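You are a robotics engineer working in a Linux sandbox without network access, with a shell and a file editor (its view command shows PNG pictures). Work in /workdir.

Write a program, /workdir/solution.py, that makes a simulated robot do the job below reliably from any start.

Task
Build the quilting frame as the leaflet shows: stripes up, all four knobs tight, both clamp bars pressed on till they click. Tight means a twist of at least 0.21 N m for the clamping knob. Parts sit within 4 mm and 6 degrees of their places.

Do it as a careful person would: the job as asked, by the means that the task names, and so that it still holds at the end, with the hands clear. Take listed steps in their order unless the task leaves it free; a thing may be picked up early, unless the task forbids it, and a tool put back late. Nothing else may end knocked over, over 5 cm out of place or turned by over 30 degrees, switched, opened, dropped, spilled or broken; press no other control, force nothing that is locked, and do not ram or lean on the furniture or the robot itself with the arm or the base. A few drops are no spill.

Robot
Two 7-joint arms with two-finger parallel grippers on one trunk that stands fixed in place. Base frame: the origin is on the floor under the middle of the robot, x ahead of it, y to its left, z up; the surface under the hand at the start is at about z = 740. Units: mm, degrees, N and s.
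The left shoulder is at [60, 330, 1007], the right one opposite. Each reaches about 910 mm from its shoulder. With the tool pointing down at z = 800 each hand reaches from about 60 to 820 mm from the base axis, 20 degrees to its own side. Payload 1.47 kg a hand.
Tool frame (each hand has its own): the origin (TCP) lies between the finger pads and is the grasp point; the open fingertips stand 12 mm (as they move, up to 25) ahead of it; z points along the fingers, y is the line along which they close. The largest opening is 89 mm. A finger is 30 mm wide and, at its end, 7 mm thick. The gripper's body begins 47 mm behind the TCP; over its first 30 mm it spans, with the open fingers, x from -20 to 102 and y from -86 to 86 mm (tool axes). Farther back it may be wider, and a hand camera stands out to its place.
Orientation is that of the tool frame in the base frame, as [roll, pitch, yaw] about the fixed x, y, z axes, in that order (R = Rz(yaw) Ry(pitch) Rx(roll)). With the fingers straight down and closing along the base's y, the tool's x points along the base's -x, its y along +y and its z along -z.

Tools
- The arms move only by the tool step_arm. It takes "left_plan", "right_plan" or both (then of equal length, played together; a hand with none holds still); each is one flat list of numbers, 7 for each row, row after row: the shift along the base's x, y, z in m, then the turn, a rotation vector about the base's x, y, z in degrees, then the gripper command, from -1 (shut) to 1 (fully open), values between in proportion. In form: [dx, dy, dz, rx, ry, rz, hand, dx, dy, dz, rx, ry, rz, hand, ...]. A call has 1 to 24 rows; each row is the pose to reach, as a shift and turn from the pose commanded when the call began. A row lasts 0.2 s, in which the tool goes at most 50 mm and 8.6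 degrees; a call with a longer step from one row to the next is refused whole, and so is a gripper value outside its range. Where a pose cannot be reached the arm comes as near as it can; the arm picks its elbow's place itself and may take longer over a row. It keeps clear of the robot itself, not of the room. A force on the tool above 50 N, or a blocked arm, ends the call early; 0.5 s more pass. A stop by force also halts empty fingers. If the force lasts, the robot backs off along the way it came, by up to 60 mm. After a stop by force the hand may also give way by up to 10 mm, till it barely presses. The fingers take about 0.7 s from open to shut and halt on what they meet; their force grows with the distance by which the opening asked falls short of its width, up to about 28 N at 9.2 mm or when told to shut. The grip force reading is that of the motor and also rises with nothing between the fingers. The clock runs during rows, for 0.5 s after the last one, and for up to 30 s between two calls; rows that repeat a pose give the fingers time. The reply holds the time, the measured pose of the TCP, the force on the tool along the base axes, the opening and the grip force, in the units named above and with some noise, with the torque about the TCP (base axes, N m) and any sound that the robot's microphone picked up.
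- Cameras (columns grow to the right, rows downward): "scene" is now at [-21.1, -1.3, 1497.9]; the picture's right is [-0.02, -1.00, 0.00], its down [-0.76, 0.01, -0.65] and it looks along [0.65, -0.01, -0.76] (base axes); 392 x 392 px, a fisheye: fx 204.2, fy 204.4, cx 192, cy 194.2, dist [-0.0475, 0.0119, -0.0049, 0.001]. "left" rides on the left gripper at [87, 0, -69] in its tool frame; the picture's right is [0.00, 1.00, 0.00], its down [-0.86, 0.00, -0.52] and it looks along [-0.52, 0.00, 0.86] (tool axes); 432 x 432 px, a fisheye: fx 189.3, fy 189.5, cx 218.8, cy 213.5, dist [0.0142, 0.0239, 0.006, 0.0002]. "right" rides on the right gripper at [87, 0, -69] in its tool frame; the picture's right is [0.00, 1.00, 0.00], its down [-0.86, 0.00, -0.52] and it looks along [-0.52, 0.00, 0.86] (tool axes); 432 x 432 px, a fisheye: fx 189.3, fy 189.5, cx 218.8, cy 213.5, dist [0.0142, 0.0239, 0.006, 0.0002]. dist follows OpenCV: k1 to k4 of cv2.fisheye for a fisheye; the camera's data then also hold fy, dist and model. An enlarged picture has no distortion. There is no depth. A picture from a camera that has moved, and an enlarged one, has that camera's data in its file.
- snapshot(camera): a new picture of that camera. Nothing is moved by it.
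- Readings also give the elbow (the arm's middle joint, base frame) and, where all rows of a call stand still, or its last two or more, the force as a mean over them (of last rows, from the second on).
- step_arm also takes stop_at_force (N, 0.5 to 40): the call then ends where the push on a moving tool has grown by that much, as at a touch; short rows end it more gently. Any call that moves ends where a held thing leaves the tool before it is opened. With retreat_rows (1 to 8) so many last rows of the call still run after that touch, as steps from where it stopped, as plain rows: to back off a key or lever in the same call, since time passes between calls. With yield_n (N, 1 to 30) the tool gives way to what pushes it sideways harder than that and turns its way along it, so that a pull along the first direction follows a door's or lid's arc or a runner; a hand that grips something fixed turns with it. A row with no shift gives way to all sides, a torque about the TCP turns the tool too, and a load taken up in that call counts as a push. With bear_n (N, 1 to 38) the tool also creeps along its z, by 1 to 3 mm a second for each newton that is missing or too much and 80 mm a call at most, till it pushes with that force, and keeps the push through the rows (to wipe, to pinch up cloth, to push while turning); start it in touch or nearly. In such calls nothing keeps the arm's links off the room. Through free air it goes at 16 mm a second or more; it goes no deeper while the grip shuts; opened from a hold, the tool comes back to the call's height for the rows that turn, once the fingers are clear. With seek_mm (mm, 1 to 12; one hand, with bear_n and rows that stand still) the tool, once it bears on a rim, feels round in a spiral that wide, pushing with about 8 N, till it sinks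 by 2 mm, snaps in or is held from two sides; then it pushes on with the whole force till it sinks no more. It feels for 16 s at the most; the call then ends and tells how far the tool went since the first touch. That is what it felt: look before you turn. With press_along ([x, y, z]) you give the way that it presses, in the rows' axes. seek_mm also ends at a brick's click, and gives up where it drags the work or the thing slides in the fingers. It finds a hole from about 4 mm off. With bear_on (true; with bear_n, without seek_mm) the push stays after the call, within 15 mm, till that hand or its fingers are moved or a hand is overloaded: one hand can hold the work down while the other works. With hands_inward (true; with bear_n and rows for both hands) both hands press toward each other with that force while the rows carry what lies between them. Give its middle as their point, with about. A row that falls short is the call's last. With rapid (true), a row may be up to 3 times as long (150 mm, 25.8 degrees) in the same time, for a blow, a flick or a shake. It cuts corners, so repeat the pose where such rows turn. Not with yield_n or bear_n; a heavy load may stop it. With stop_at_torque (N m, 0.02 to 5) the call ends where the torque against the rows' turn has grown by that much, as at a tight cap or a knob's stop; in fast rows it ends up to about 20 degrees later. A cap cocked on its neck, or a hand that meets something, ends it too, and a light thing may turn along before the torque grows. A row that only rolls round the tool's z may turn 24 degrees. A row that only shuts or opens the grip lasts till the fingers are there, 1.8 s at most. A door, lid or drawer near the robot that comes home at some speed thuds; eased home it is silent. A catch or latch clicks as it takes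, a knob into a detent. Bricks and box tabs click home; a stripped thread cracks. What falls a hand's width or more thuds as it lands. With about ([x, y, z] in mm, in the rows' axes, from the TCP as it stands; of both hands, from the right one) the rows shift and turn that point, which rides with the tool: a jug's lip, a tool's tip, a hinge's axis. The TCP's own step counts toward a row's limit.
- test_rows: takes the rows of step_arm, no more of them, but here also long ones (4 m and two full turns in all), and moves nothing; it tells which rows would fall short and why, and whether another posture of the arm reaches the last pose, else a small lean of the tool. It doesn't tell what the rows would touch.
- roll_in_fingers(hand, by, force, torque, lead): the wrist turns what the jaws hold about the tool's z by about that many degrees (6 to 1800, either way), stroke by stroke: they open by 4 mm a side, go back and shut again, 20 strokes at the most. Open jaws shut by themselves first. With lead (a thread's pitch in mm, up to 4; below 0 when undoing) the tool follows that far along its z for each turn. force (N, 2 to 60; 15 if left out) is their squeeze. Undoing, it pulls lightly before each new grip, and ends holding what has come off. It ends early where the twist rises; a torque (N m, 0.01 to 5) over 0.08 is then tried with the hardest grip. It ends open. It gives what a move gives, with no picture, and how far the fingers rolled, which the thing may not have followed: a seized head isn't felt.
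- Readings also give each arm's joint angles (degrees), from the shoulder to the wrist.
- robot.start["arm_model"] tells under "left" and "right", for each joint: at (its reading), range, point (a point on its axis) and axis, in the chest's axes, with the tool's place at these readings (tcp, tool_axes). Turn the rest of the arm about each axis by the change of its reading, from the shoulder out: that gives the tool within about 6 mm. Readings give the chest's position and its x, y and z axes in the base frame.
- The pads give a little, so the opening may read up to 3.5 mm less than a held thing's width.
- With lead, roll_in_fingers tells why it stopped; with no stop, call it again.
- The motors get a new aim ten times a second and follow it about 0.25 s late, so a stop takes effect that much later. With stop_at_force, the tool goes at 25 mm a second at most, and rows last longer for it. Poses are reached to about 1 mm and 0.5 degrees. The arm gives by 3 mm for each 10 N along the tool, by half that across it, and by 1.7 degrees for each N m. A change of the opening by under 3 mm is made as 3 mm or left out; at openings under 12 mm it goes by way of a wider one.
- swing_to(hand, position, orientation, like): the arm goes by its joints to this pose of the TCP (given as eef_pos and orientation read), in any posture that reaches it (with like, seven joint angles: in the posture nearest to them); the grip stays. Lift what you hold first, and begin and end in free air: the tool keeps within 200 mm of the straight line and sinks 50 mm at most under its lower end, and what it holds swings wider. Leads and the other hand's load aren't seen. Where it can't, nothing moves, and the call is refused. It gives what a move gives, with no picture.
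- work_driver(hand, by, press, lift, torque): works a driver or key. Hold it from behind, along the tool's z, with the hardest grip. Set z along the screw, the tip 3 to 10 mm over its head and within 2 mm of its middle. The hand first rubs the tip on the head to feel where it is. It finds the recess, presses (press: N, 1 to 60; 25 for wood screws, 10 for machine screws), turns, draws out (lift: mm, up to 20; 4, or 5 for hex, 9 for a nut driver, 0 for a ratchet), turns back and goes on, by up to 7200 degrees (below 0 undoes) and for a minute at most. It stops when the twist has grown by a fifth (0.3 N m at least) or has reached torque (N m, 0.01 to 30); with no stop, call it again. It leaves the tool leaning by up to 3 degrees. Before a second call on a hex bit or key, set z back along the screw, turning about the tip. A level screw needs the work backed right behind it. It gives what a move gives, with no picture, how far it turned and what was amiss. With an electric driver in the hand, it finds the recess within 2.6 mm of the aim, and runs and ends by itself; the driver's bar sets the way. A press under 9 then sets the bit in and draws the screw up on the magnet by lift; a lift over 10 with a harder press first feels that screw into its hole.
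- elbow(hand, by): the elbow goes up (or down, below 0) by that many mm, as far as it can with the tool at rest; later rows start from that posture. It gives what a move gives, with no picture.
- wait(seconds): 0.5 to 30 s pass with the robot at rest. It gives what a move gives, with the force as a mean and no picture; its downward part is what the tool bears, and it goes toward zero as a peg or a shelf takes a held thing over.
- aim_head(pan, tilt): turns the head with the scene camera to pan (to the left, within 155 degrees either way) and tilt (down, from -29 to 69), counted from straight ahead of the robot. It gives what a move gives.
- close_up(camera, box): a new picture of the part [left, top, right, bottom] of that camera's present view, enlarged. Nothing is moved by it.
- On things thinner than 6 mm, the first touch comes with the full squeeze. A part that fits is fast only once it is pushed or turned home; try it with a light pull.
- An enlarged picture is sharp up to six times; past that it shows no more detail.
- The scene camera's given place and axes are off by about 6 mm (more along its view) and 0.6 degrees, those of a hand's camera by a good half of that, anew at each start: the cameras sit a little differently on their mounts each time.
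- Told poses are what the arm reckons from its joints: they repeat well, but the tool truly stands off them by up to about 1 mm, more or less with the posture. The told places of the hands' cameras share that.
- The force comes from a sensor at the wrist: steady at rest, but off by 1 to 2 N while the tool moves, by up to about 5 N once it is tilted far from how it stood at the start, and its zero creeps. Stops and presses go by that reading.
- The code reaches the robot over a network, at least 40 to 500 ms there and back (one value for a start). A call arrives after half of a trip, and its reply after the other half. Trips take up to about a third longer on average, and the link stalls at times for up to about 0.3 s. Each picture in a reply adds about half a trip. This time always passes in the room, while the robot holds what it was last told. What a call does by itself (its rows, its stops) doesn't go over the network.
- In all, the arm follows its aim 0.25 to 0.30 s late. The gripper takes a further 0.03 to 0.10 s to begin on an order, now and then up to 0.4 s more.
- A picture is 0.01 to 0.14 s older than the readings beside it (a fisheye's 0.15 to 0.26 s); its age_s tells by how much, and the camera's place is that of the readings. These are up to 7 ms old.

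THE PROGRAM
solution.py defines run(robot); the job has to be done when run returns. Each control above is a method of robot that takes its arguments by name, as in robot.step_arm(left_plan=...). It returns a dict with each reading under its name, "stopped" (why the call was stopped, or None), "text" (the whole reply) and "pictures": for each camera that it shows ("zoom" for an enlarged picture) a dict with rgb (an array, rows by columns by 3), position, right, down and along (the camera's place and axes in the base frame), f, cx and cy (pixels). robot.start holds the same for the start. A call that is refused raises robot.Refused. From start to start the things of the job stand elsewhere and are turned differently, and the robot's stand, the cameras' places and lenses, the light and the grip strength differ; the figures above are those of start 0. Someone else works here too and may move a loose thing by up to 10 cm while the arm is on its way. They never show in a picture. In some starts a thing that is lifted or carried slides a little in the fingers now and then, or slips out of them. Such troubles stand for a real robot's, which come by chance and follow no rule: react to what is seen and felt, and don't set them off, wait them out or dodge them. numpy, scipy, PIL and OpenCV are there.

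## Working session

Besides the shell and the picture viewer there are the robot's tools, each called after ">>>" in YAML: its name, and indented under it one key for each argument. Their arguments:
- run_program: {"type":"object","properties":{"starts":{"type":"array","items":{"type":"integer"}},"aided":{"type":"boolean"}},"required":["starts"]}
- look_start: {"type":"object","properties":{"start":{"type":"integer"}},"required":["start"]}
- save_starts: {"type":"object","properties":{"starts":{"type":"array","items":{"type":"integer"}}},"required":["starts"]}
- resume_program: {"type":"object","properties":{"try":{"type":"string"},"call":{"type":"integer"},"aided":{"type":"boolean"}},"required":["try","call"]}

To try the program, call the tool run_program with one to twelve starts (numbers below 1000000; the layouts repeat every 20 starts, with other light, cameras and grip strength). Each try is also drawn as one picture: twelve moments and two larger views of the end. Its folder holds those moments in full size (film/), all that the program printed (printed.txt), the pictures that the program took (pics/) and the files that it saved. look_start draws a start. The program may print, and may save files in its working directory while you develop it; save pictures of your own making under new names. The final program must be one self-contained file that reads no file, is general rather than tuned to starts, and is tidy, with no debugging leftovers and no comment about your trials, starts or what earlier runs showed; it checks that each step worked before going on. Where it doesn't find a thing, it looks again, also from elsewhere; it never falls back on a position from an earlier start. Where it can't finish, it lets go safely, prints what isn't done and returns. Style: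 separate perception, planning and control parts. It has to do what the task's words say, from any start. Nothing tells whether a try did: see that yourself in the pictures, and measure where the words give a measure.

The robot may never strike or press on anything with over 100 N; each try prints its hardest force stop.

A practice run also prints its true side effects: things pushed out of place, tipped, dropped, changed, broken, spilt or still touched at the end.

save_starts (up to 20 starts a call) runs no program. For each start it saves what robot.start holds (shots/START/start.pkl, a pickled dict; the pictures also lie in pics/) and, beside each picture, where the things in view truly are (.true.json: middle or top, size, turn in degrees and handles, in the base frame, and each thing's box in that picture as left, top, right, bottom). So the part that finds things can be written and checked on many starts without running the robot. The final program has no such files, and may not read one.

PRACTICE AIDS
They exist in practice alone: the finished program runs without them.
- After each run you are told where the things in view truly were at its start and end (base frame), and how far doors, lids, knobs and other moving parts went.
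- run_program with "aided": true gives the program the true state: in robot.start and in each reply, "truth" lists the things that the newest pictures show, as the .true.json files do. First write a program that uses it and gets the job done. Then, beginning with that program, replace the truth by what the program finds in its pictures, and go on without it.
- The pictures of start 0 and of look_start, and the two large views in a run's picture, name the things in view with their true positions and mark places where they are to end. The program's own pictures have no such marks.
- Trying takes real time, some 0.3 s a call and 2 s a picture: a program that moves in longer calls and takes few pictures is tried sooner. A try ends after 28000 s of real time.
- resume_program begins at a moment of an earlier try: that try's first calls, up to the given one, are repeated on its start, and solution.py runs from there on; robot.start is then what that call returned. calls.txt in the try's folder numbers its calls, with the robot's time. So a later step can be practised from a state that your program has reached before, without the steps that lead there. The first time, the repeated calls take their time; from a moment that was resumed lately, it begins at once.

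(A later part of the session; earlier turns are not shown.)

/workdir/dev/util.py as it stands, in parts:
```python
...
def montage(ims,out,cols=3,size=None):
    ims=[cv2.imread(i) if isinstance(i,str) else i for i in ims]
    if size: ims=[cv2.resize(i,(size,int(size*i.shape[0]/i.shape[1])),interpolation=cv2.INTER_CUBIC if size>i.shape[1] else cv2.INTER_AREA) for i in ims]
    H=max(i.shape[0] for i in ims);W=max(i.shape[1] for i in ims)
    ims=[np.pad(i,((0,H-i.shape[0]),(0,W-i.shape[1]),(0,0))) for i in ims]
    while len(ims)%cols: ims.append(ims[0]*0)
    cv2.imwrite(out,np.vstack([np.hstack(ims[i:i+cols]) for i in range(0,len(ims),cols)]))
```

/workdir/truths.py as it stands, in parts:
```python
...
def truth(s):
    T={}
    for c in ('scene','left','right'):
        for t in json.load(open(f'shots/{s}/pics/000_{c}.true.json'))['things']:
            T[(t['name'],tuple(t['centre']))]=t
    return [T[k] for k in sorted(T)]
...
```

View /workdir/m0.png

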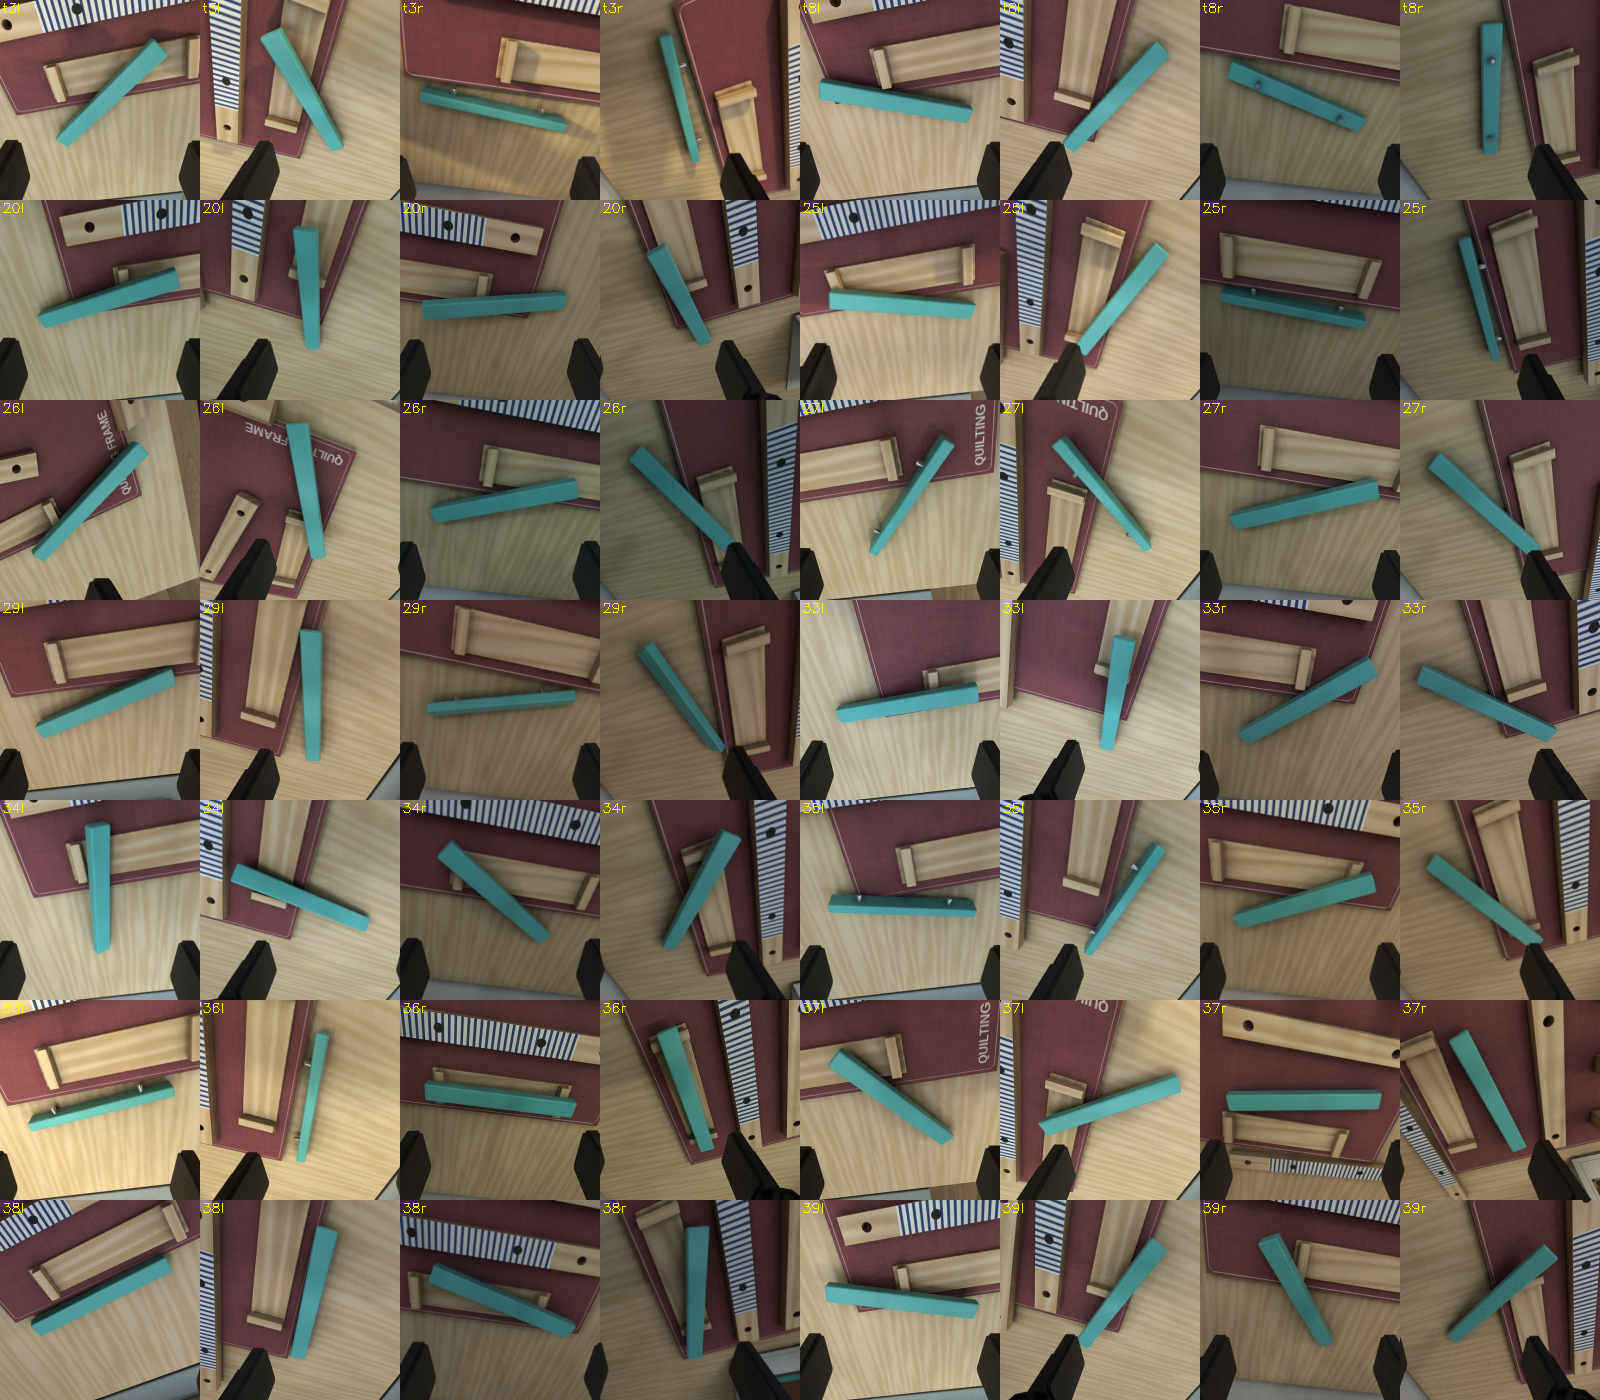

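View /workdir/m1.png

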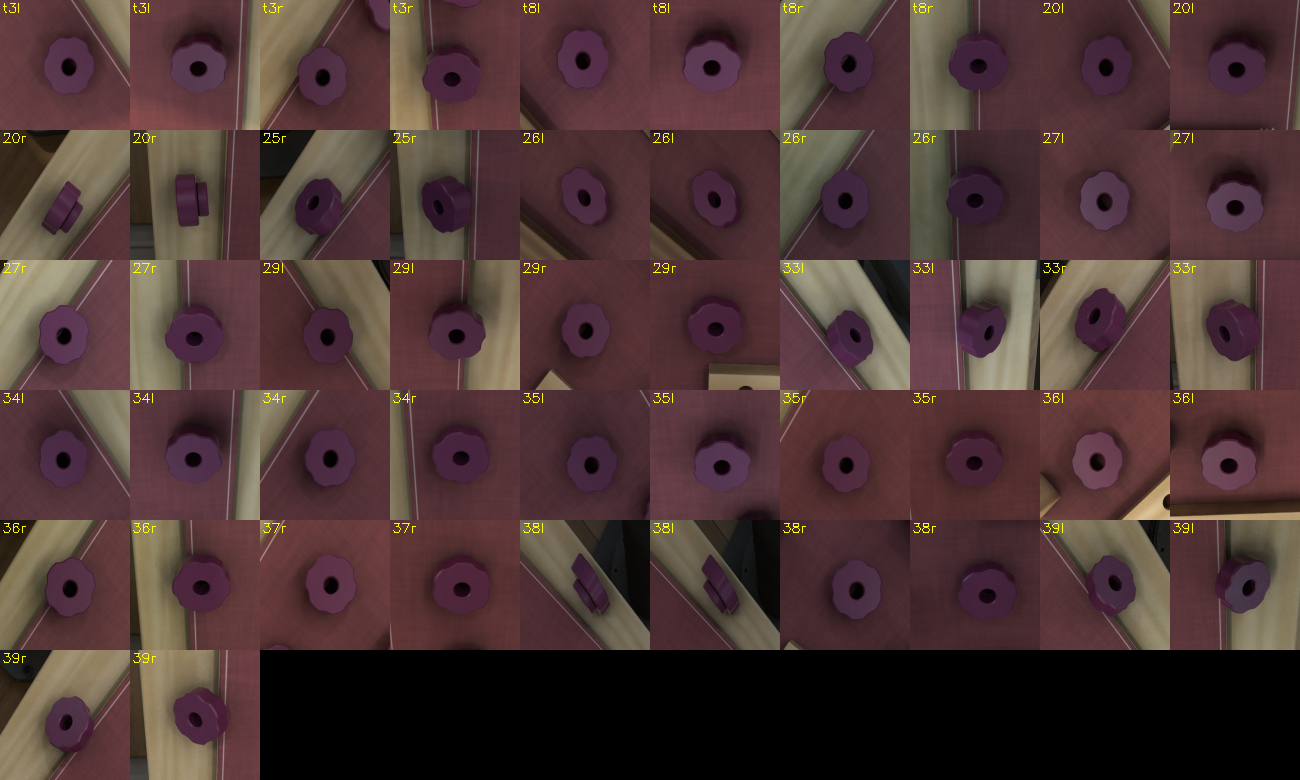

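```bash
cd /workdir && ls && ls dev runs && cat dev/x0.py && cat dev/g0.py
```

```text
dev
m0.png
m1.png
pics
runs
shots
solution.py
start0
truths.py
dev:
cal.py
e1.py
e2.py
e3.py
e4.py
e5.py
e6.py
e7.py
e8.py
env.py
g0.py
geo.py
mont.py
util.py
x0.py

runs:
002_start0
003_start0
004_start0
005_start0
006_start0
007_start0
008_start0
009_start0
010_start3
010_start8
011_start20
011_start25
011_start26
011_start27
011_start29
011_start33
011_start34
011_start35
011_start36
011_start37
011_start38
011_start39
import numpy as np, cv2, pickle, time, os
from scipy.spatial.transform import Rotation as Rot
def Rz(a): return Rot.from_euler('z',a,degrees=True).as_matrix()
def Rx(a): return Rot.from_euler('x',a,degrees=True).as_matrix()
def Ry(a): return Rot.from_euler('y',a,degrees=True).as_matrix()
DOWN=np.diag([-1.,1,-1])
def down(psi,pitch=0): return Rz(psi)@DOWN@Ry(pitch)
LOG=[]
class Arm:
    def __init__(s,robot,side,state):
        s.robot=robot;s.side=side;s.st=state;s.g=s.opening if s.st['r'][side+'_gripper_force']<5 else 0
    @property
    def r(s): return s.st['r']
    @property
    def p(s): return np.array(s.r[s.side+'_eef_pos'],float)
    @property
    def R(s): return Rot.from_euler('xyz',s.r[s.side+'_orientation'],degrees=True).as_matrix()
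    @property
    def opening(s): return s.r[s.side+'_opening']
    def show(s,tag=''):
        r=s.r;d=s.side
        extra=[l for l in r['text'].split('\n') if not l.startswith(('time_s','left_','right_','chest','head','left joints','right joints'))]
        print(tag,d[0],'t',r['time_s'],r[d+'_eef_pos'],r[d+'_orientation'],'F',r[d+'_ft_force'],'T',r[d+'_wrist_torque'],'op',r[d+'_opening'],r[d+'_gripper_force'],' | '.join(extra).replace('the force on the tool changed by as much as was asked','FORCE').replace("; the commanded pose now lies on the row's line, as far along as the tool got",''))
    def rows(s,rows,**kw):
        flat=[]
        for d,w,g in rows: flat+=[*(np.array(d)/1000),*w,float(np.clip(g/44.5-1,-1,1))]
        s.st['r']=s.robot.step_arm(**{s.side+'_plan':[float(x) for x in flat]},**kw); return s.r
    def go(s,p=None,R=None,g=None,step=45,hold=1,**kw):
        if g is not None: s.g=g
        p=s.p if p is None else np.array(p,float); R=s.R if R is None else R
        while True:
            d=p-s.p; w=Rot.from_matrix(R@s.R.T).as_rotvec(degrees=True)
            n=max(1,int(np.ceil(max(np.linalg.norm(d)/step,np.linalg.norm(w)/8.4))))
            m=min(n,24-hold)
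            s.rows([(d*k/n,w*k/n,s.g) for k in list(range(1,m+1))+[m]*hold],**kw)
            if m==n or s.r['stopped']: return s.r
    def rel(s,d,n=1,w=(0,0,0),hold=0,**kw):
        return s.rows([(np.array(d)*k/n,np.array(w)*k/n,s.g) for k in list(range(1,n+1))+[n]*hold],**kw)
    def grip(s,g):
        s.g=g; return s.rows([((0,0,0),(0,0,0),g)])
    def call(s,name,**kw):
        s.st['r']=getattr(s.robot,name)(hand=s.side,**kw); return s.r
    def snap(s,tag=''):
        r=s.robot.snapshot(camera=s.side); pic=r['pictures'][s.side]; s.pic=pic
        LOG.append(dict(tag=tag,side=s.side,p=s.p,R=s.R,pic=pic,truth=r.get('truth'),opening=s.opening)); return r
    def zoom(s,box,tag=''):
        r=s.robot.close_up(camera=s.side,box=[int(b) for b in box]); pic=r['pictures']['zoom']
        LOG.append(dict(tag=tag,side=s.side,p=s.p,R=s.R,pic=pic,truth=r.get('truth'),box=box,opening=s.opening)); return r
    def zoom_at(s,P,rad,tag=''):
        q=s.R.T@(np.array(P)-s.p)-[87,0,-69]
        c=np.array([q[1],q@[-.855,0,-.519],q@[-.519,0,.855]])
        th=np.arctan2(np.hypot(c[0],c[1]),c[2]); uv=c[:2]/max(np.hypot(c[0],c[1]),1e-9)*th*(1+.0142*th**2+.0239*th**4)*189.3+[218.8,213.5]
        h=max(20,189.3*np.arctan(rad/np.linalg.norm(c)))
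        return s.zoom(np.clip([uv[0]-h,uv[1]-h,uv[0]+h,uv[1]+h],0,431),tag)
def arms(robot):
    st={'r':robot.start}; return Arm(robot,'left',st),Arm(robot,'right',st)
def save(): pickle.dump(LOG,open('log.pkl','wb'))

def tr(r,name,near=None):
    T=[t for t in r.get('truth',[]) if t['name']==name]
    if near is not None: T=sorted(T,key=lambda t:np.linalg.norm(np.array(t['centre'])-near))[:1]
    return [(t['centre'],t['yaw'],t['tilt']) for t in T]
import numpy as np, cv2
from scipy.spatial.transform import Rotation as Rot
def unit(v):
    v=np.asarray(v,float); return v/np.maximum(np.linalg.norm(v,axis=-1,keepdims=True),1e-12)
def pose(R=np.eye(3),p=(0,0,0)):
    T=np.eye(4);T[:3,:3]=R;T[:3,3]=p;return T
def app(T,P): return np.asarray(P,float)@T[:3,:3].T+T[:3,3]
def nudge(T,x): return T@pose(Rot.from_rotvec(x[3:6],degrees=True).as_matrix(),x[:3])
class View:
    def __init__(s,pic,cal):
        s.pic=pic;s.cal=cal
        s.img=np.sqrt(pic['rgb'].astype(np.float32)/255+.01)
        s.img=cv2.GaussianBlur(s.img,(0,0),0.7)
        A=np.array([pic['right'],pic['down'],pic['along']],float);U,_,V=np.linalg.svd(A);s.A=U@V
        s.fish=pic.get('model')=='fisheye'
    def frame(s,cal=None):
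        c=s.cal if cal is None else cal
        return np.array(s.pic['position'])+c[:3]@s.A, Rot.from_rotvec(c[3:6],degrees=True).as_matrix()@s.A
    def project(s,P,cal=None):
        c=s.cal if cal is None else cal
        o,A=s.frame(c);q=(P-o)@A.T;pic=s.pic
        r=np.maximum(np.hypot(q[...,0],q[...,1]),1e-9);th=np.arctan2(r,q[...,2])
        if s.fish:
            k=pic['dist'];t=th*th;m=th*(1+t*(k[0]+c[9]/100+t*(k[1]+t*(k[2]+t*k[3]))))/r*(1+c[6]/100)
            return np.stack([pic['f']*m*q[...,0]+pic['cx']+c[7],pic['fy']*m*q[...,1]+pic['cy']+c[8]],-1)
        m=pic['f']/np.maximum(q[...,2],1e-3)*(1+c[10]/100)
        return np.stack([m*q[...,0]+pic['cx']+c[11],m*q[...,1]+pic['cy']+c[12]],-1)
def seg(a,b,n1,n2,n):
    t=((np.arange(n)+.5)/n*.84+.08)[:,None];a=np.array(a,float);b=np.array(b,float)
    return np.hstack([a+(b-a)*t,np.tile([*unit(b-a),*n1,*n2],(n,1))])
def rect(c,sx,sy,nx,ny,convex=True,nz=1):
    c=np.array(c,float);E=[];up=(0,0,nz)
    for s in(1,-1):
        E.append(seg(c+[-sx/2,s*sy/2,0],c+[sx/2,s*sy/2,0],up,(0,s,0) if convex else up,nx))
        E.append(seg(c+[s*sx/2,-sy/2,0],c+[s*sx/2,sy/2,0],up,(s,0,0) if convex else up,ny))
    return np.vstack(E)
def box(c,size,n):
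    c=np.array(c,float);sx,sy,sz=size
    E=[rect(c+[0,0,sz/2],sx,sy,n[0],n[1]),rect(c-[0,0,sz/2],sx,sy,n[0],n[1],nz=-1)]
    for a in(1,-1):
        for b in(1,-1): E.append(seg(c+[a*sx/2,b*sy/2,-sz/2],c+[a*sx/2,b*sy/2,sz/2],(a,0,0),(0,b,0),n[2]))
    return np.vstack(E)
def circle(c,r,n,nz=1,convex=False):
    a=np.arange(n)*2*np.pi/n;d=np.stack([np.cos(a),np.sin(a),0*a],1);up=np.tile([0,0,nz],(n,1))
    return np.hstack([np.array(c)+r*d,np.cross([0,0,1],d),up,d if convex else up])
def outline(z0,z1,r,eye,n,c=(0,0)):
    d=eye[:2]-c;a=np.arctan2(d[1],d[0]);h=np.arccos(min(1,r/np.linalg.norm(d)));E=[]
    for s in(1,-1):
        q=np.array(c)+r*np.array([np.cos(a+s*h),np.sin(a+s*h)]);e=unit([*d,0]);E.append(seg([*q,z0],[*q,z1],e,e,n))
    return np.vstack(E)
def match(v,T,E,mm,sig):
    o,_=v.frame();P=app(T,E[:,:3]);e=unit(o-P)@T[:3,:3]
    ok=np.maximum((e*E[:,6:9]).sum(1),(e*E[:,9:12]).sum(1))>.05
    uv=v.project(P);t=v.project(app(T,E[:,:3]+.1*E[:,3:6]))-uv;t=unit(t);n=np.stack([-t[:,1],t[:,0]],1)
    side=unit(np.cross(unit(o-P),E[:,3:6]@T[:3,:3].T));sc=np.abs(((v.project(P+.1*side)-uv)*n).sum(1))*10
    H=v.img.shape[0];ok&=(uv>4).all(1)&(uv<H-5).all(1)
    if v.fish: ok&=np.hypot(*(uv-H/2).T)<H*.5
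    i=np.flatnonzero(ok)
    if not len(i): return i,uv[i],n[i],sc[i],sc[i]
    uv,n,t,sc=uv[i],n[i],t[i],sc[i]
    K=int(np.clip(mm*np.median(sc),2,60))+1;s=np.arange(-K,K+1.)
    G=uv[:,None,None]+s[None,:,None,None]*n[:,None,None]+np.array([-1.5,0,1.5])[None,None,:,None]*t[:,None,None]
    G=G.reshape(len(i),-1,2).astype(np.float32)
    pr=cv2.remap(v.img,G[...,0],G[...,1],cv2.INTER_LINEAR,borderMode=cv2.BORDER_REPLICATE).reshape(len(i),len(s),3,3).mean(2)
    g=np.linalg.norm(pr[:,2:]-pr[:,:-2],axis=2);s=s[1:-1]
    pk=np.zeros_like(g,bool);pk[:,1:-1]=(g[:,1:-1]>=g[:,2:])&(g[:,1:-1]>g[:,:-2])
    w=np.minimum(g,.12)*pk*np.exp(-.5*(s/np.maximum(sig*sc[:,None],1))**2);k=np.clip(w.argmax(1),1,len(s)-2);a=np.arange(len(i))
    g0,g1,g2=g[a,k-1],g[a,k],g[a,k+1];d=s[k]+np.clip(.5*(g0-g2)/np.minimum(g0-2*g1+g2,-1e-6),-.5,.5)
    return i,uv+d[:,None]*n,n,sc,np.minimum(g1/.08,1)*(w.max(1)>0)
```

```bash
cd /workdir && cat dev/util.py dev/mont.py dev/cal.py dev/e8.py truths.py
```

```text
import json,glob,cv2,numpy as np,pickle,os
def loadpic(p):
    j=json.load(open(p[:-4]+'.json')); j['rgb']=cv2.imread(p)[:,:,::-1].copy()
    for k in('position','right','down','along'): j[k]=np.array(j[k],float)
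    return j
def ray(j,u,v):
    x=(u-j['cx'])/j['f']; y=(v-j['cy'])/j.get('fy',j['f'])
    if j.get('model')=='fisheye':
        x,y=cv2.fisheye.undistortPoints(np.array([[[x,y]]],float),np.eye(3),np.array(j['dist']))[0,0]
    return j['right']*x+j['down']*y+j['along']
def onz(j,u,v,z):
    d=ray(j,u,v); return j['position']+d*(z-j['position'][2])/d[2]
def montage(ims,out,cols=3,size=None):
    ims=[cv2.imread(i) if isinstance(i,str) else i for i in ims]
    if size: ims=[cv2.resize(i,(size,int(size*i.shape[0]/i.shape[1])),interpolation=cv2.INTER_CUBIC if size>i.shape[1] else cv2.INTER_AREA) for i in ims]
    H=max(i.shape[0] for i in ims);W=max(i.shape[1] for i in ims)
    ims=[np.pad(i,((0,H-i.shape[0]),(0,W-i.shape[1]),(0,0))) for i in ims]
    while len(ims)%cols: ims.append(ims[0]*0)
    cv2.imwrite(out,np.vstack([np.hstack(ims[i:i+cols]) for i in range(0,len(ims),cols)]))
import sys,glob,cv2
from util import *
# mont.py run cols size idx...
run=glob.glob(f'/workdir/runs/{sys.argv[1]}*')[0]; cols=int(sys.argv[2]); size=int(sys.argv[3])
fs=sorted(glob.glob(run+'/pics/*.png'))
if len(sys.argv)>4:
    sel=[]
    for a in sys.argv[4:]:
        lo,hi=(a.split('-')+[a])[:2]
        sel+=[f for f in fs if int(lo)<=int(os.path.basename(f).split('_')[0])<=int(hi)]
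    fs=sel
else: fs=[f for f in fs if not os.path.basename(f).startswith('000')]
ims=[]
for f in fs:
    i=cv2.resize(cv2.imread(f),(size,size),interpolation=cv2.INTER_CUBIC if size>432 else cv2.INTER_AREA); cv2.putText(i,os.path.basename(f)[:-4],(3,14),0,0.5,(0,255,255),1); ims.append(i)
montage(ims,'/workdir/m0.png',cols)
from g0 import *; import pickle,sys
from scipy.optimize import least_squares
def bundle(views,model,dims,T,freecal,freedim,sched=((6,4),(4,2),(2,1),(1.5,.7),(1,.5)),fixT=False):
    cal=views[0].cal;dims=np.array(dims,float)
    for mm,sig in sched:
        eyes=[app(np.linalg.inv(T),v.frame()[0]) for v in views]
        M=[match(v,T,model(dims,e),mm,sig) for v,e in zip(views,eyes)]
        def un(x):
            c=cal.copy();c[freecal]+=x[6:6+len(freecal)];d=dims.copy();d[freedim]+=x[6+len(freecal):];return nudge(T,x[:6]),c,d
        def res(x,raw=False):
            T2,c,d=un(x);out=[]
            for v,e,(i,uv,n,sc,w) in zip(views,eyes,M):
                r=((v.project(app(T2,model(d,e)[i,:3]),c)-uv)*n).sum(1)/sc
                out.append(r[w>.5] if raw else r*w)
            return out if raw else np.concatenate(out+[x*1e-2])
        x=least_squares(res,np.zeros(6+len(freecal)+len(freedim)),loss='cauchy',f_scale=sig/3,max_nfev=12).x
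        rr=res(x,True);T,c,dims=un(x);cal[:]=c
    return T,dims,rr
def base(d,eye):
    return np.vstack([rect((0,0,0),d[0],d[1],60,90)]+[rect((a*d[2],b*d[3],0),d[4],d[4],10,10,False) for a in(1,-1) for b in(1,-1)])
if __name__=='__main__':
  np.set_printoptions(precision=2,suppress=True,linewidth=200)
  L=pickle.load(open('/workdir/runs/003_start0/log.pkl','rb'))
  for name,free,sel in [('zoom6',[0,1,2,3,4,5],'z'),('zoom7',[0,1,2,3,4,5,10],'z'),('all',list(range(13)),'zf')]:
    cal=np.zeros(13);V=[View(l['pic'],cal) for l in L if ('z' if 'box' in l else 'f') in sel]
    T,d,rr=bundle(V,base,[190,280,72,116,21],pose(p=(473,-178,770)),free,[2,3,4])
    print(name,cal,T[:3,3],Rot.from_matrix(T[:3,:3]).as_rotvec(degrees=True),d);print(np.array([np.median(np.abs(r)) for r in rr]))
def run(robot):
    L,R=arms(robot)
    T={}
    for t in robot.start['truth']: T.setdefault(t['name'],[]).append(t)
    B=np.array(T['frame base'][0]['centre']);B[2]=770
    known={}
    def note(r):
        for t in r.get('truth',[]): known[(t['name'],tuple(np.round(np.array(t['centre'])/15)))]=t
    note(robot.start)
    def cam(A,c,psi,tilt=np.eye(3)):
        Rt=tilt@down(psi);A.go(np.array(c)-Rt@[87,0,-69],Rt,hold=2)
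        if 'reach' in A.r['text']: A.show('REACH')
    R.go([330,-430,1060],down(-30))
    for A,s in((L,1),(R,-1)):
        cam(A,[B[0]-150,B[1]+s*130,1040],s*10);note(A.snap('survey'));note(A.zoom_at([B[0],B[1]+s*270,760],190,'survey'));A.zoom_at(B,175,'cal')
        cam(A,[B[0]-40,B[1]+s*250,1040],s*80);note(A.snap('survey'))
        things=[t for t in known.values() if (t['centre'][1]-B[1])*s>0]
        bar=[t for t in things if t['name']=='clamp bar'][0];c=np.array(bar['centre'])
        cam(A,[*(c[:2]+[-20,-s*110]),950],s*80);A.zoom_at(c,105,'bar');
        cam(A,[*(c[:2]+[-100,0]),930],s*20);A.zoom_at(c,105,'bar')
        ks=sorted([t for t in things if t['name']=='clamping knob'],key=lambda t:-t['tilt'])
        for i,k in enumerate(ks):
            if i and not k['tilt']: break
            c=np.array(k['centre'])
            cam(A,[*(c[:2]+[0,0]),960],s*50);A.zoom_at(c,35,'knob')
            cam(A,[*(c[:2]+[0,-s*100]),940],s*90);A.zoom_at(c,35,'knob')
        cam(A,[B[0]-60,B[1]+s*10,1040],s*40);A.zoom_at(B,175,'cal')
        cam(A,[B[0]-30,B[1]+s*170,1010],s*40,Rx(-s*30));A.zoom_at(B,175,'cal')
        cam(A,[B[0]-10,B[1]+s*40,1040],s*200);A.zoom_at(B,175,'cal')
        A.go([330,s*430,1060],down(s*90))
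    save()
import json,sys
def truth(s):
    T={}
    for c in ('scene','left','right'):
        for t in json.load(open(f'shots/{s}/pics/000_{c}.true.json'))['things']:
            T[(t['name'],tuple(t['centre']))]=t
    return [T[k] for k in sorted(T)]
if __name__=='__main__':
  for s in map(int,sys.argv[1:]):
    print('start',s)
    for t in truth(s):
        print('  ',t['name'],t['centre'],t['size'],t['yaw'],t['tilt'],t['foot_top_z'],{k:v for k,v in t.items() if k not in('name','centre','size','yaw','tilt','foot_top_z','box')} or '')
```

View /workdir/start0/pics/000_scene.png

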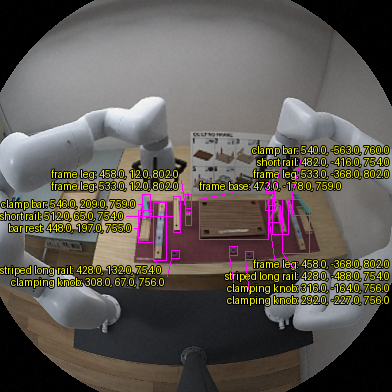

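```bash
cd /workdir && python3 - <<'E'
from truths import truth
import numpy as np
for s in range(20):
    T=truth(s);B=[t for t in T if t['name']=='frame base'][0];b=np.array(B['centre'])
    out=f"S{s} B{B['centre'][:2]} {B['yaw']:.0f} |"
    for nm,c in(('short rail','s'),('striped long rail','l'),('clamping knob','k'),('clamp bar','b'),('bar rest','r'),('frame leg','g')):
        for t in T:
            if t['name']==nm:
                d=np.array(t['centre'])-b
                if c=='g' and abs(abs(d[1])-190)<12 and t['tilt']<1: continue
                out+=f" {c}({d[0]:.0f},{d[1]:.0f},{t['centre'][2]:.0f};{t['yaw']:.0f}"+(f"/{t['tilt']:.0f}" if t['tilt']>0 else '')+")"
    print(out.replace('.0',''))
E
```

```text
S0 B[473, -178] -90 | s(9,-238,754;-1) s(39,243,754;-177) l(-45,-310,754;0) l(-45,310,754;0) k(-219,-121,755;-85/90) k(-181,-49,756;-34) k(-165,245,756;63) k(-157,14,756;20) b(67,-385,760;-173/12) b(73,387,759;16/11) r(-25,375,755;-90)
S1 B[437, -65] 87 | s(-26,-270,754;-1) s(-17,230,754;-1) l(-67,-329,754;-1) l(-55,291,754;-1) k(-216,-86,756;59) k(-206,113,756;28) k(-162,-145,756;72) k(-92,-198,756;126) b(1,-425,756;-24/7) b(26,372,763;-12/6) r(-34,356,755;-91) g(-35,-209,802;-91) g(-28,170,802;-91) g(40,-211,802;-91) g(47,169,802;-91)
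S2 B[570, -126] -90 | s(-7,-250,754;0) s(-4,250,754;0) l(-48,-310,754;0) l(-43,310,754;0) k(-194,-173,756;42) k(-161,173,756;-16) k(-157,98,756;11) k(-141,-10,756;176) b(-81,-380,764;11/2) b(23,398,760;151/13)
S3 B[570, 14] -88 | s(-12,250,754;2) s(2,-250,754;2) l(-54,309,754;2) l(-37,-311,754;2) k(-186,-8,756;-78) k(-181,46,756;71) k(-179,202,756;-127) k(-164,101,756;-6) b(-86,-432,750;176/90) b(-10,405,756;-139/7) r(-36,374,755;-88)
S4 B[412, -54] -90 | s(-5,-250,754;0) s(-5,250,754;0) l(-160,346,754;89) l(-45,-310,754;0) k(-195,161,756;-63) k(-128,17,756;162) k(-110,198,756;12) k(-66,-206,756;-93) b(-116,-365,763;6/5) b(-32,400,756;-151/8) r(-25,375,755;-90)
S5 B[518, -37] -89 | s(-2,-250,754;1) s(48,258,754;175) l(-48,309,754;1) l(24,-299,754;-177) k(-211,-80,753;-69/48) k(-196,-14,756;-90) k(-184,-192,756;-169) k(-142,-10,756;151) b(-29,407,756;161/7) b(-17,-421,751;177/93) r(-29,374,755;-89)
S6 B[475, 24] -90 | s(-14,278,754;-18) s(-6,-250,754;0) l(-206,182,751;-90/25) l(-46,-310,754;0) k(-187,-99,756;47) k(-155,183,756;-21) k(-151,30,756;-173) k(-136,89,756;-115) b(-129,378,762;-157/4) b(-81,-412,756;26/7)
S7 B[573, -28] -90 | s(-149,234,754;-2) s(-5,-250,754;0) l(-45,310,754;0) l(99,-301,754;176) k(-193,-164,756;34) k(-174,35,756;-19) k(-66,-181,756;-17) k(26,244,756;133) b(-97,425,757;51/93) b(-55,-430,754;27/5) r(-25,375,755;-90)
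S8 B[527, -23] -90 | s(-6,250,754;0) s(-3,-250,754;0) l(-46,310,754;0) l(-43,-310,754;0) k(-195,-226,756;-26) k(-151,-97,756;-34) k(-142,112,756;-130) k(-109,-179,756;-79) b(-71,-447,750;165/180) b(34,415,754;156/5) r(-26,375,755;-90)
S9 B[516, -103] -92 | s(-11,-249,754;-2) s(2,250,754;-2) l(-53,-308,754;-2) l(-36,311,754;-2) k(-192,-104,756;31) k(-191,97,756;43) k(-186,193,756;-14) k(-102,-201,756;133) b(-57,-440,748;-164/45) b(21,430,750;16)
S10 B[563, -45] -90 | s(-18,-252,754;-177) s(-6,250,754;0) l(-43,-310,754;0) l(28,303,754;2) k(-199,84,756;60) k(-188,-25,756;31) k(-178,-260,756;111) k(-117,-175,756;-21) b(-118,-391,762;13/5) b(-39,357,764;177) r(-28,375,755;-90)
S11 B[415, -82] -88 | s(-14,249,754;2) s(4,-250,754;2) l(-57,308,754;2) l(-33,-312,754;2) k(-198,-46,756;33) k(-175,-126,756;142) k(-174,203,756;-42) k(-140,80,756;-70) b(48,-412,756;134/7) b(68,379,758;-11/10) r(-39,374,755;-88)
S12 B[505, -19] -89 | s(-8,250,754;1) s(-3,-250,754;1) l(-48,310,754;1) l(-42,-310,754;1) k(-187,-266,756;178) k(-178,-95,756;-21) k(-155,165,756;-110) k(-136,216,756;167) b(-83,379,764;-18/2) b(47,-373,764;-13)
S13 B[423, -163] -89 | s(-108,-252,754;-5) s(33,258,754;-5) l(-161,346,754;91) l(-40,-310,754;1) k(-212,142,753;-93/48) k(-209,-111,753;-87/48) k(-157,32,756;86) k(-124,-45,756;-7) b(55,-414,754;-135/5) b(77,388,758;-174/9) r(-31,375,755;-89)
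S14 B[418, -52] -90 | s(-5,-250,754;0) s(-5,250,754;0) l(-45,310,754;0) l(-44,-310,754;0) k(-185,252,756;-102) k(-175,28,756;-166) k(-169,-167,756;-45) k(-164,112,756;137) b(-45,-400,757;-38/9) b(34,420,756;81/32)
S15 B[564, -71] -89 | s(-9,250,754;1) s(-1,-250,754;1) l(-40,-311,754;1) l(26,300,754;177) k(-174,221,756;-49) k(-153,167,756;177) k(-152,-235,756;90) k(-129,-92,756;93) b(1,-409,757;-147/9) b(50,417,757;-15/102) r(-31,374,755;-89)
S16 B[558, -169] -88 | s(-13,250,754;2) s(3,-250,754;2) l(-55,308,754;2) l(-35,-311,754;2) k(-191,-34,756;-92) k(-186,57,756;103) k(-73,-206,756;-92) k(-63,200,756;-61) b(-12,-376,764;2) b(-5,426,750;-174/90)
S17 B[563, -80] -91 | s(-63,251,754;-6) s(-8,-250,754;-1) l(-42,311,754;-1) l(40,-431,746;2) k(-187,-77,756;83) k(-156,-194,756;56) k(-152,-254,756;27) k(-90,-190,756;-172) b(-88,428,756;127/7) b(-16,-316,758;10) r(-21,376,755;-91)
S18 B[468, 30] -89 | s(-59,247,754;180) s(-3,-251,754;1) l(-42,-311,754;1) l(63,306,754;0) k(-220,76,755;84/90) k(-149,-199,756;-90) k(-128,147,756;105) k(-82,-188,756;103) b(4,419,750;-177) b(8,-367,763;165/1)
S19 B[473, -128] -90 | s(-5,-250,754;0) s(54,259,754;-8) l(-45,-310,754;0) l(-45,310,754;0) k(-209,-84,752;-58/33) k(-208,46,753;144/37) k(-147,-222,756;118) k(-132,24,756;-44) b(-85,-419,759;123/18) b(49,390,764;-18) r(-25,375,755;-90)
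```

```bash
cd /workdir && python3 - <<'E'
import sys;sys.path.insert(0,'dev')
from util import *
L=pickle.load(open('runs/011_start27/log.pkl','rb'))
print([(l['tag'],l['side'][0],l['pic']['rgb'].shape[0]) for l in L])
ims=[l['pic']['rgb'][:,:,::-1] for l in L if l['tag']=='survey']
montage(ims,'m0.png',3,600)
print(L[0]['pic'].keys(), L[0]['truth'][0])
E
```

```text
[('survey', 'l', 432), ('survey', 'l', 432), ('cal', 'l', 432), ('survey', 'l', 432), ('bar', 'l', 432), ('bar', 'l', 432), ('knob', 'l', 432), ('knob', 'l', 432), ('cal', 'l', 432), ('cal', 'l', 432), ('cal', 'l', 432), ('survey', 'r', 432), ('survey', 'r', 432), ('cal', 'r', 432), ('survey', 'r', 432), ('bar', 'r', 432), ('bar', 'r', 432), ('knob', 'r', 432), ('knob', 'r', 432), ('cal', 'r', 432), ('cal', 'r', 432), ('cal', 'r', 432)]
dict_keys(['position', 'right', 'down', 'along', 'f', 'cx', 'cy', 'fy', 'dist', 'model', 'age_s', 'rgb']) {'name': 'frame base', 'centre': [573.0, -28.0, 759.0], 'size': [280.0, 190.0, 22.0], 'yaw': -90.0, 'tilt': 0, 'foot_top_z': [748.0, 770.0]}
```

View /workdir/m0.png

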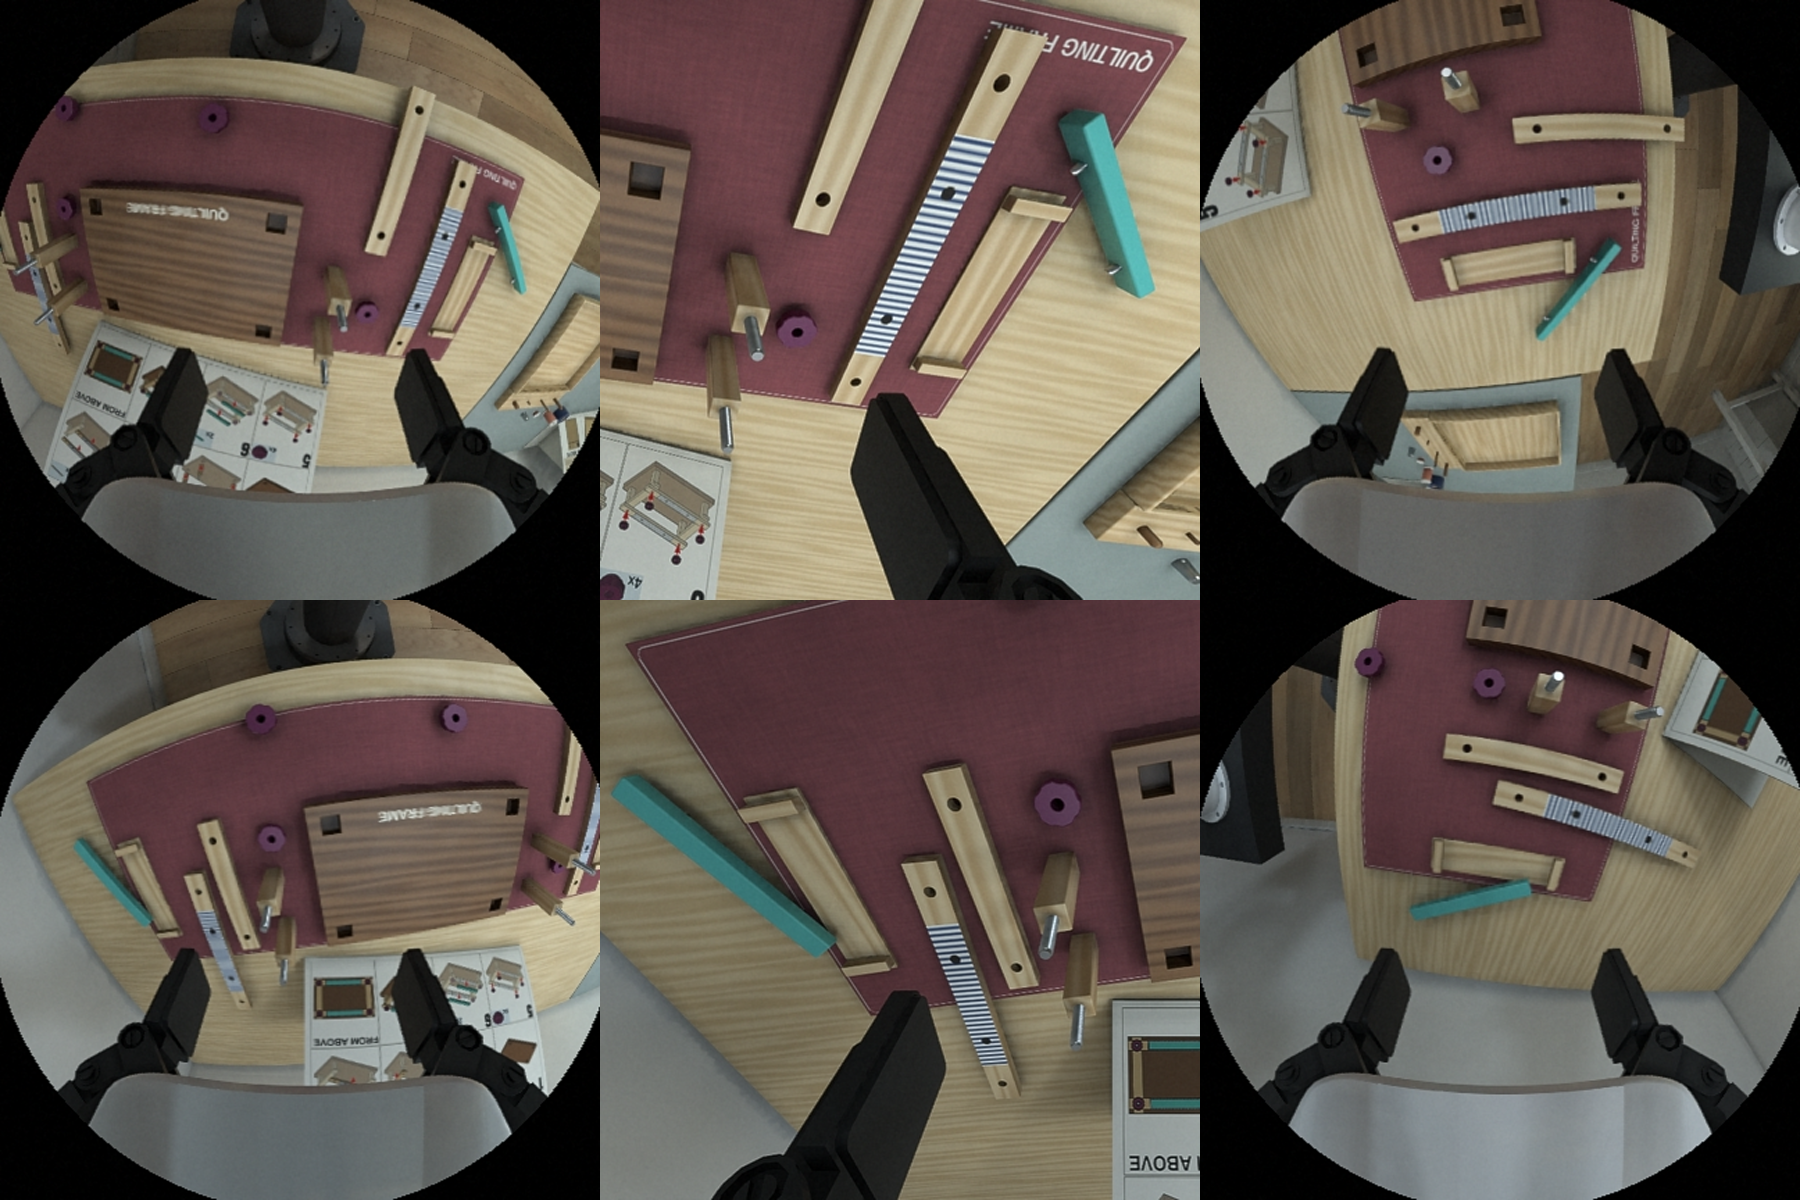

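```bash
cd /workdir && python3 - <<'E'
import sys;sys.path.insert(0,'dev')
from util import *
ims=[]
for r in sorted(glob.glob('runs/01[01]_start*')):
    L=pickle.load(open(r+'/log.pkl','rb'))
    S=[l for l in L if l['tag']=='survey' and 'box' not in l]
    for k in (0,3):
        i=S[k]['pic']['rgb'][:,:,::-1].copy();cv2.putText(i,r[-7:],(3,14),0,.5,(0,255,255),1);ims.append(i[:340])
montage(ims[:20],'m0.png',5,400)
E
```

```text
(no output)
```

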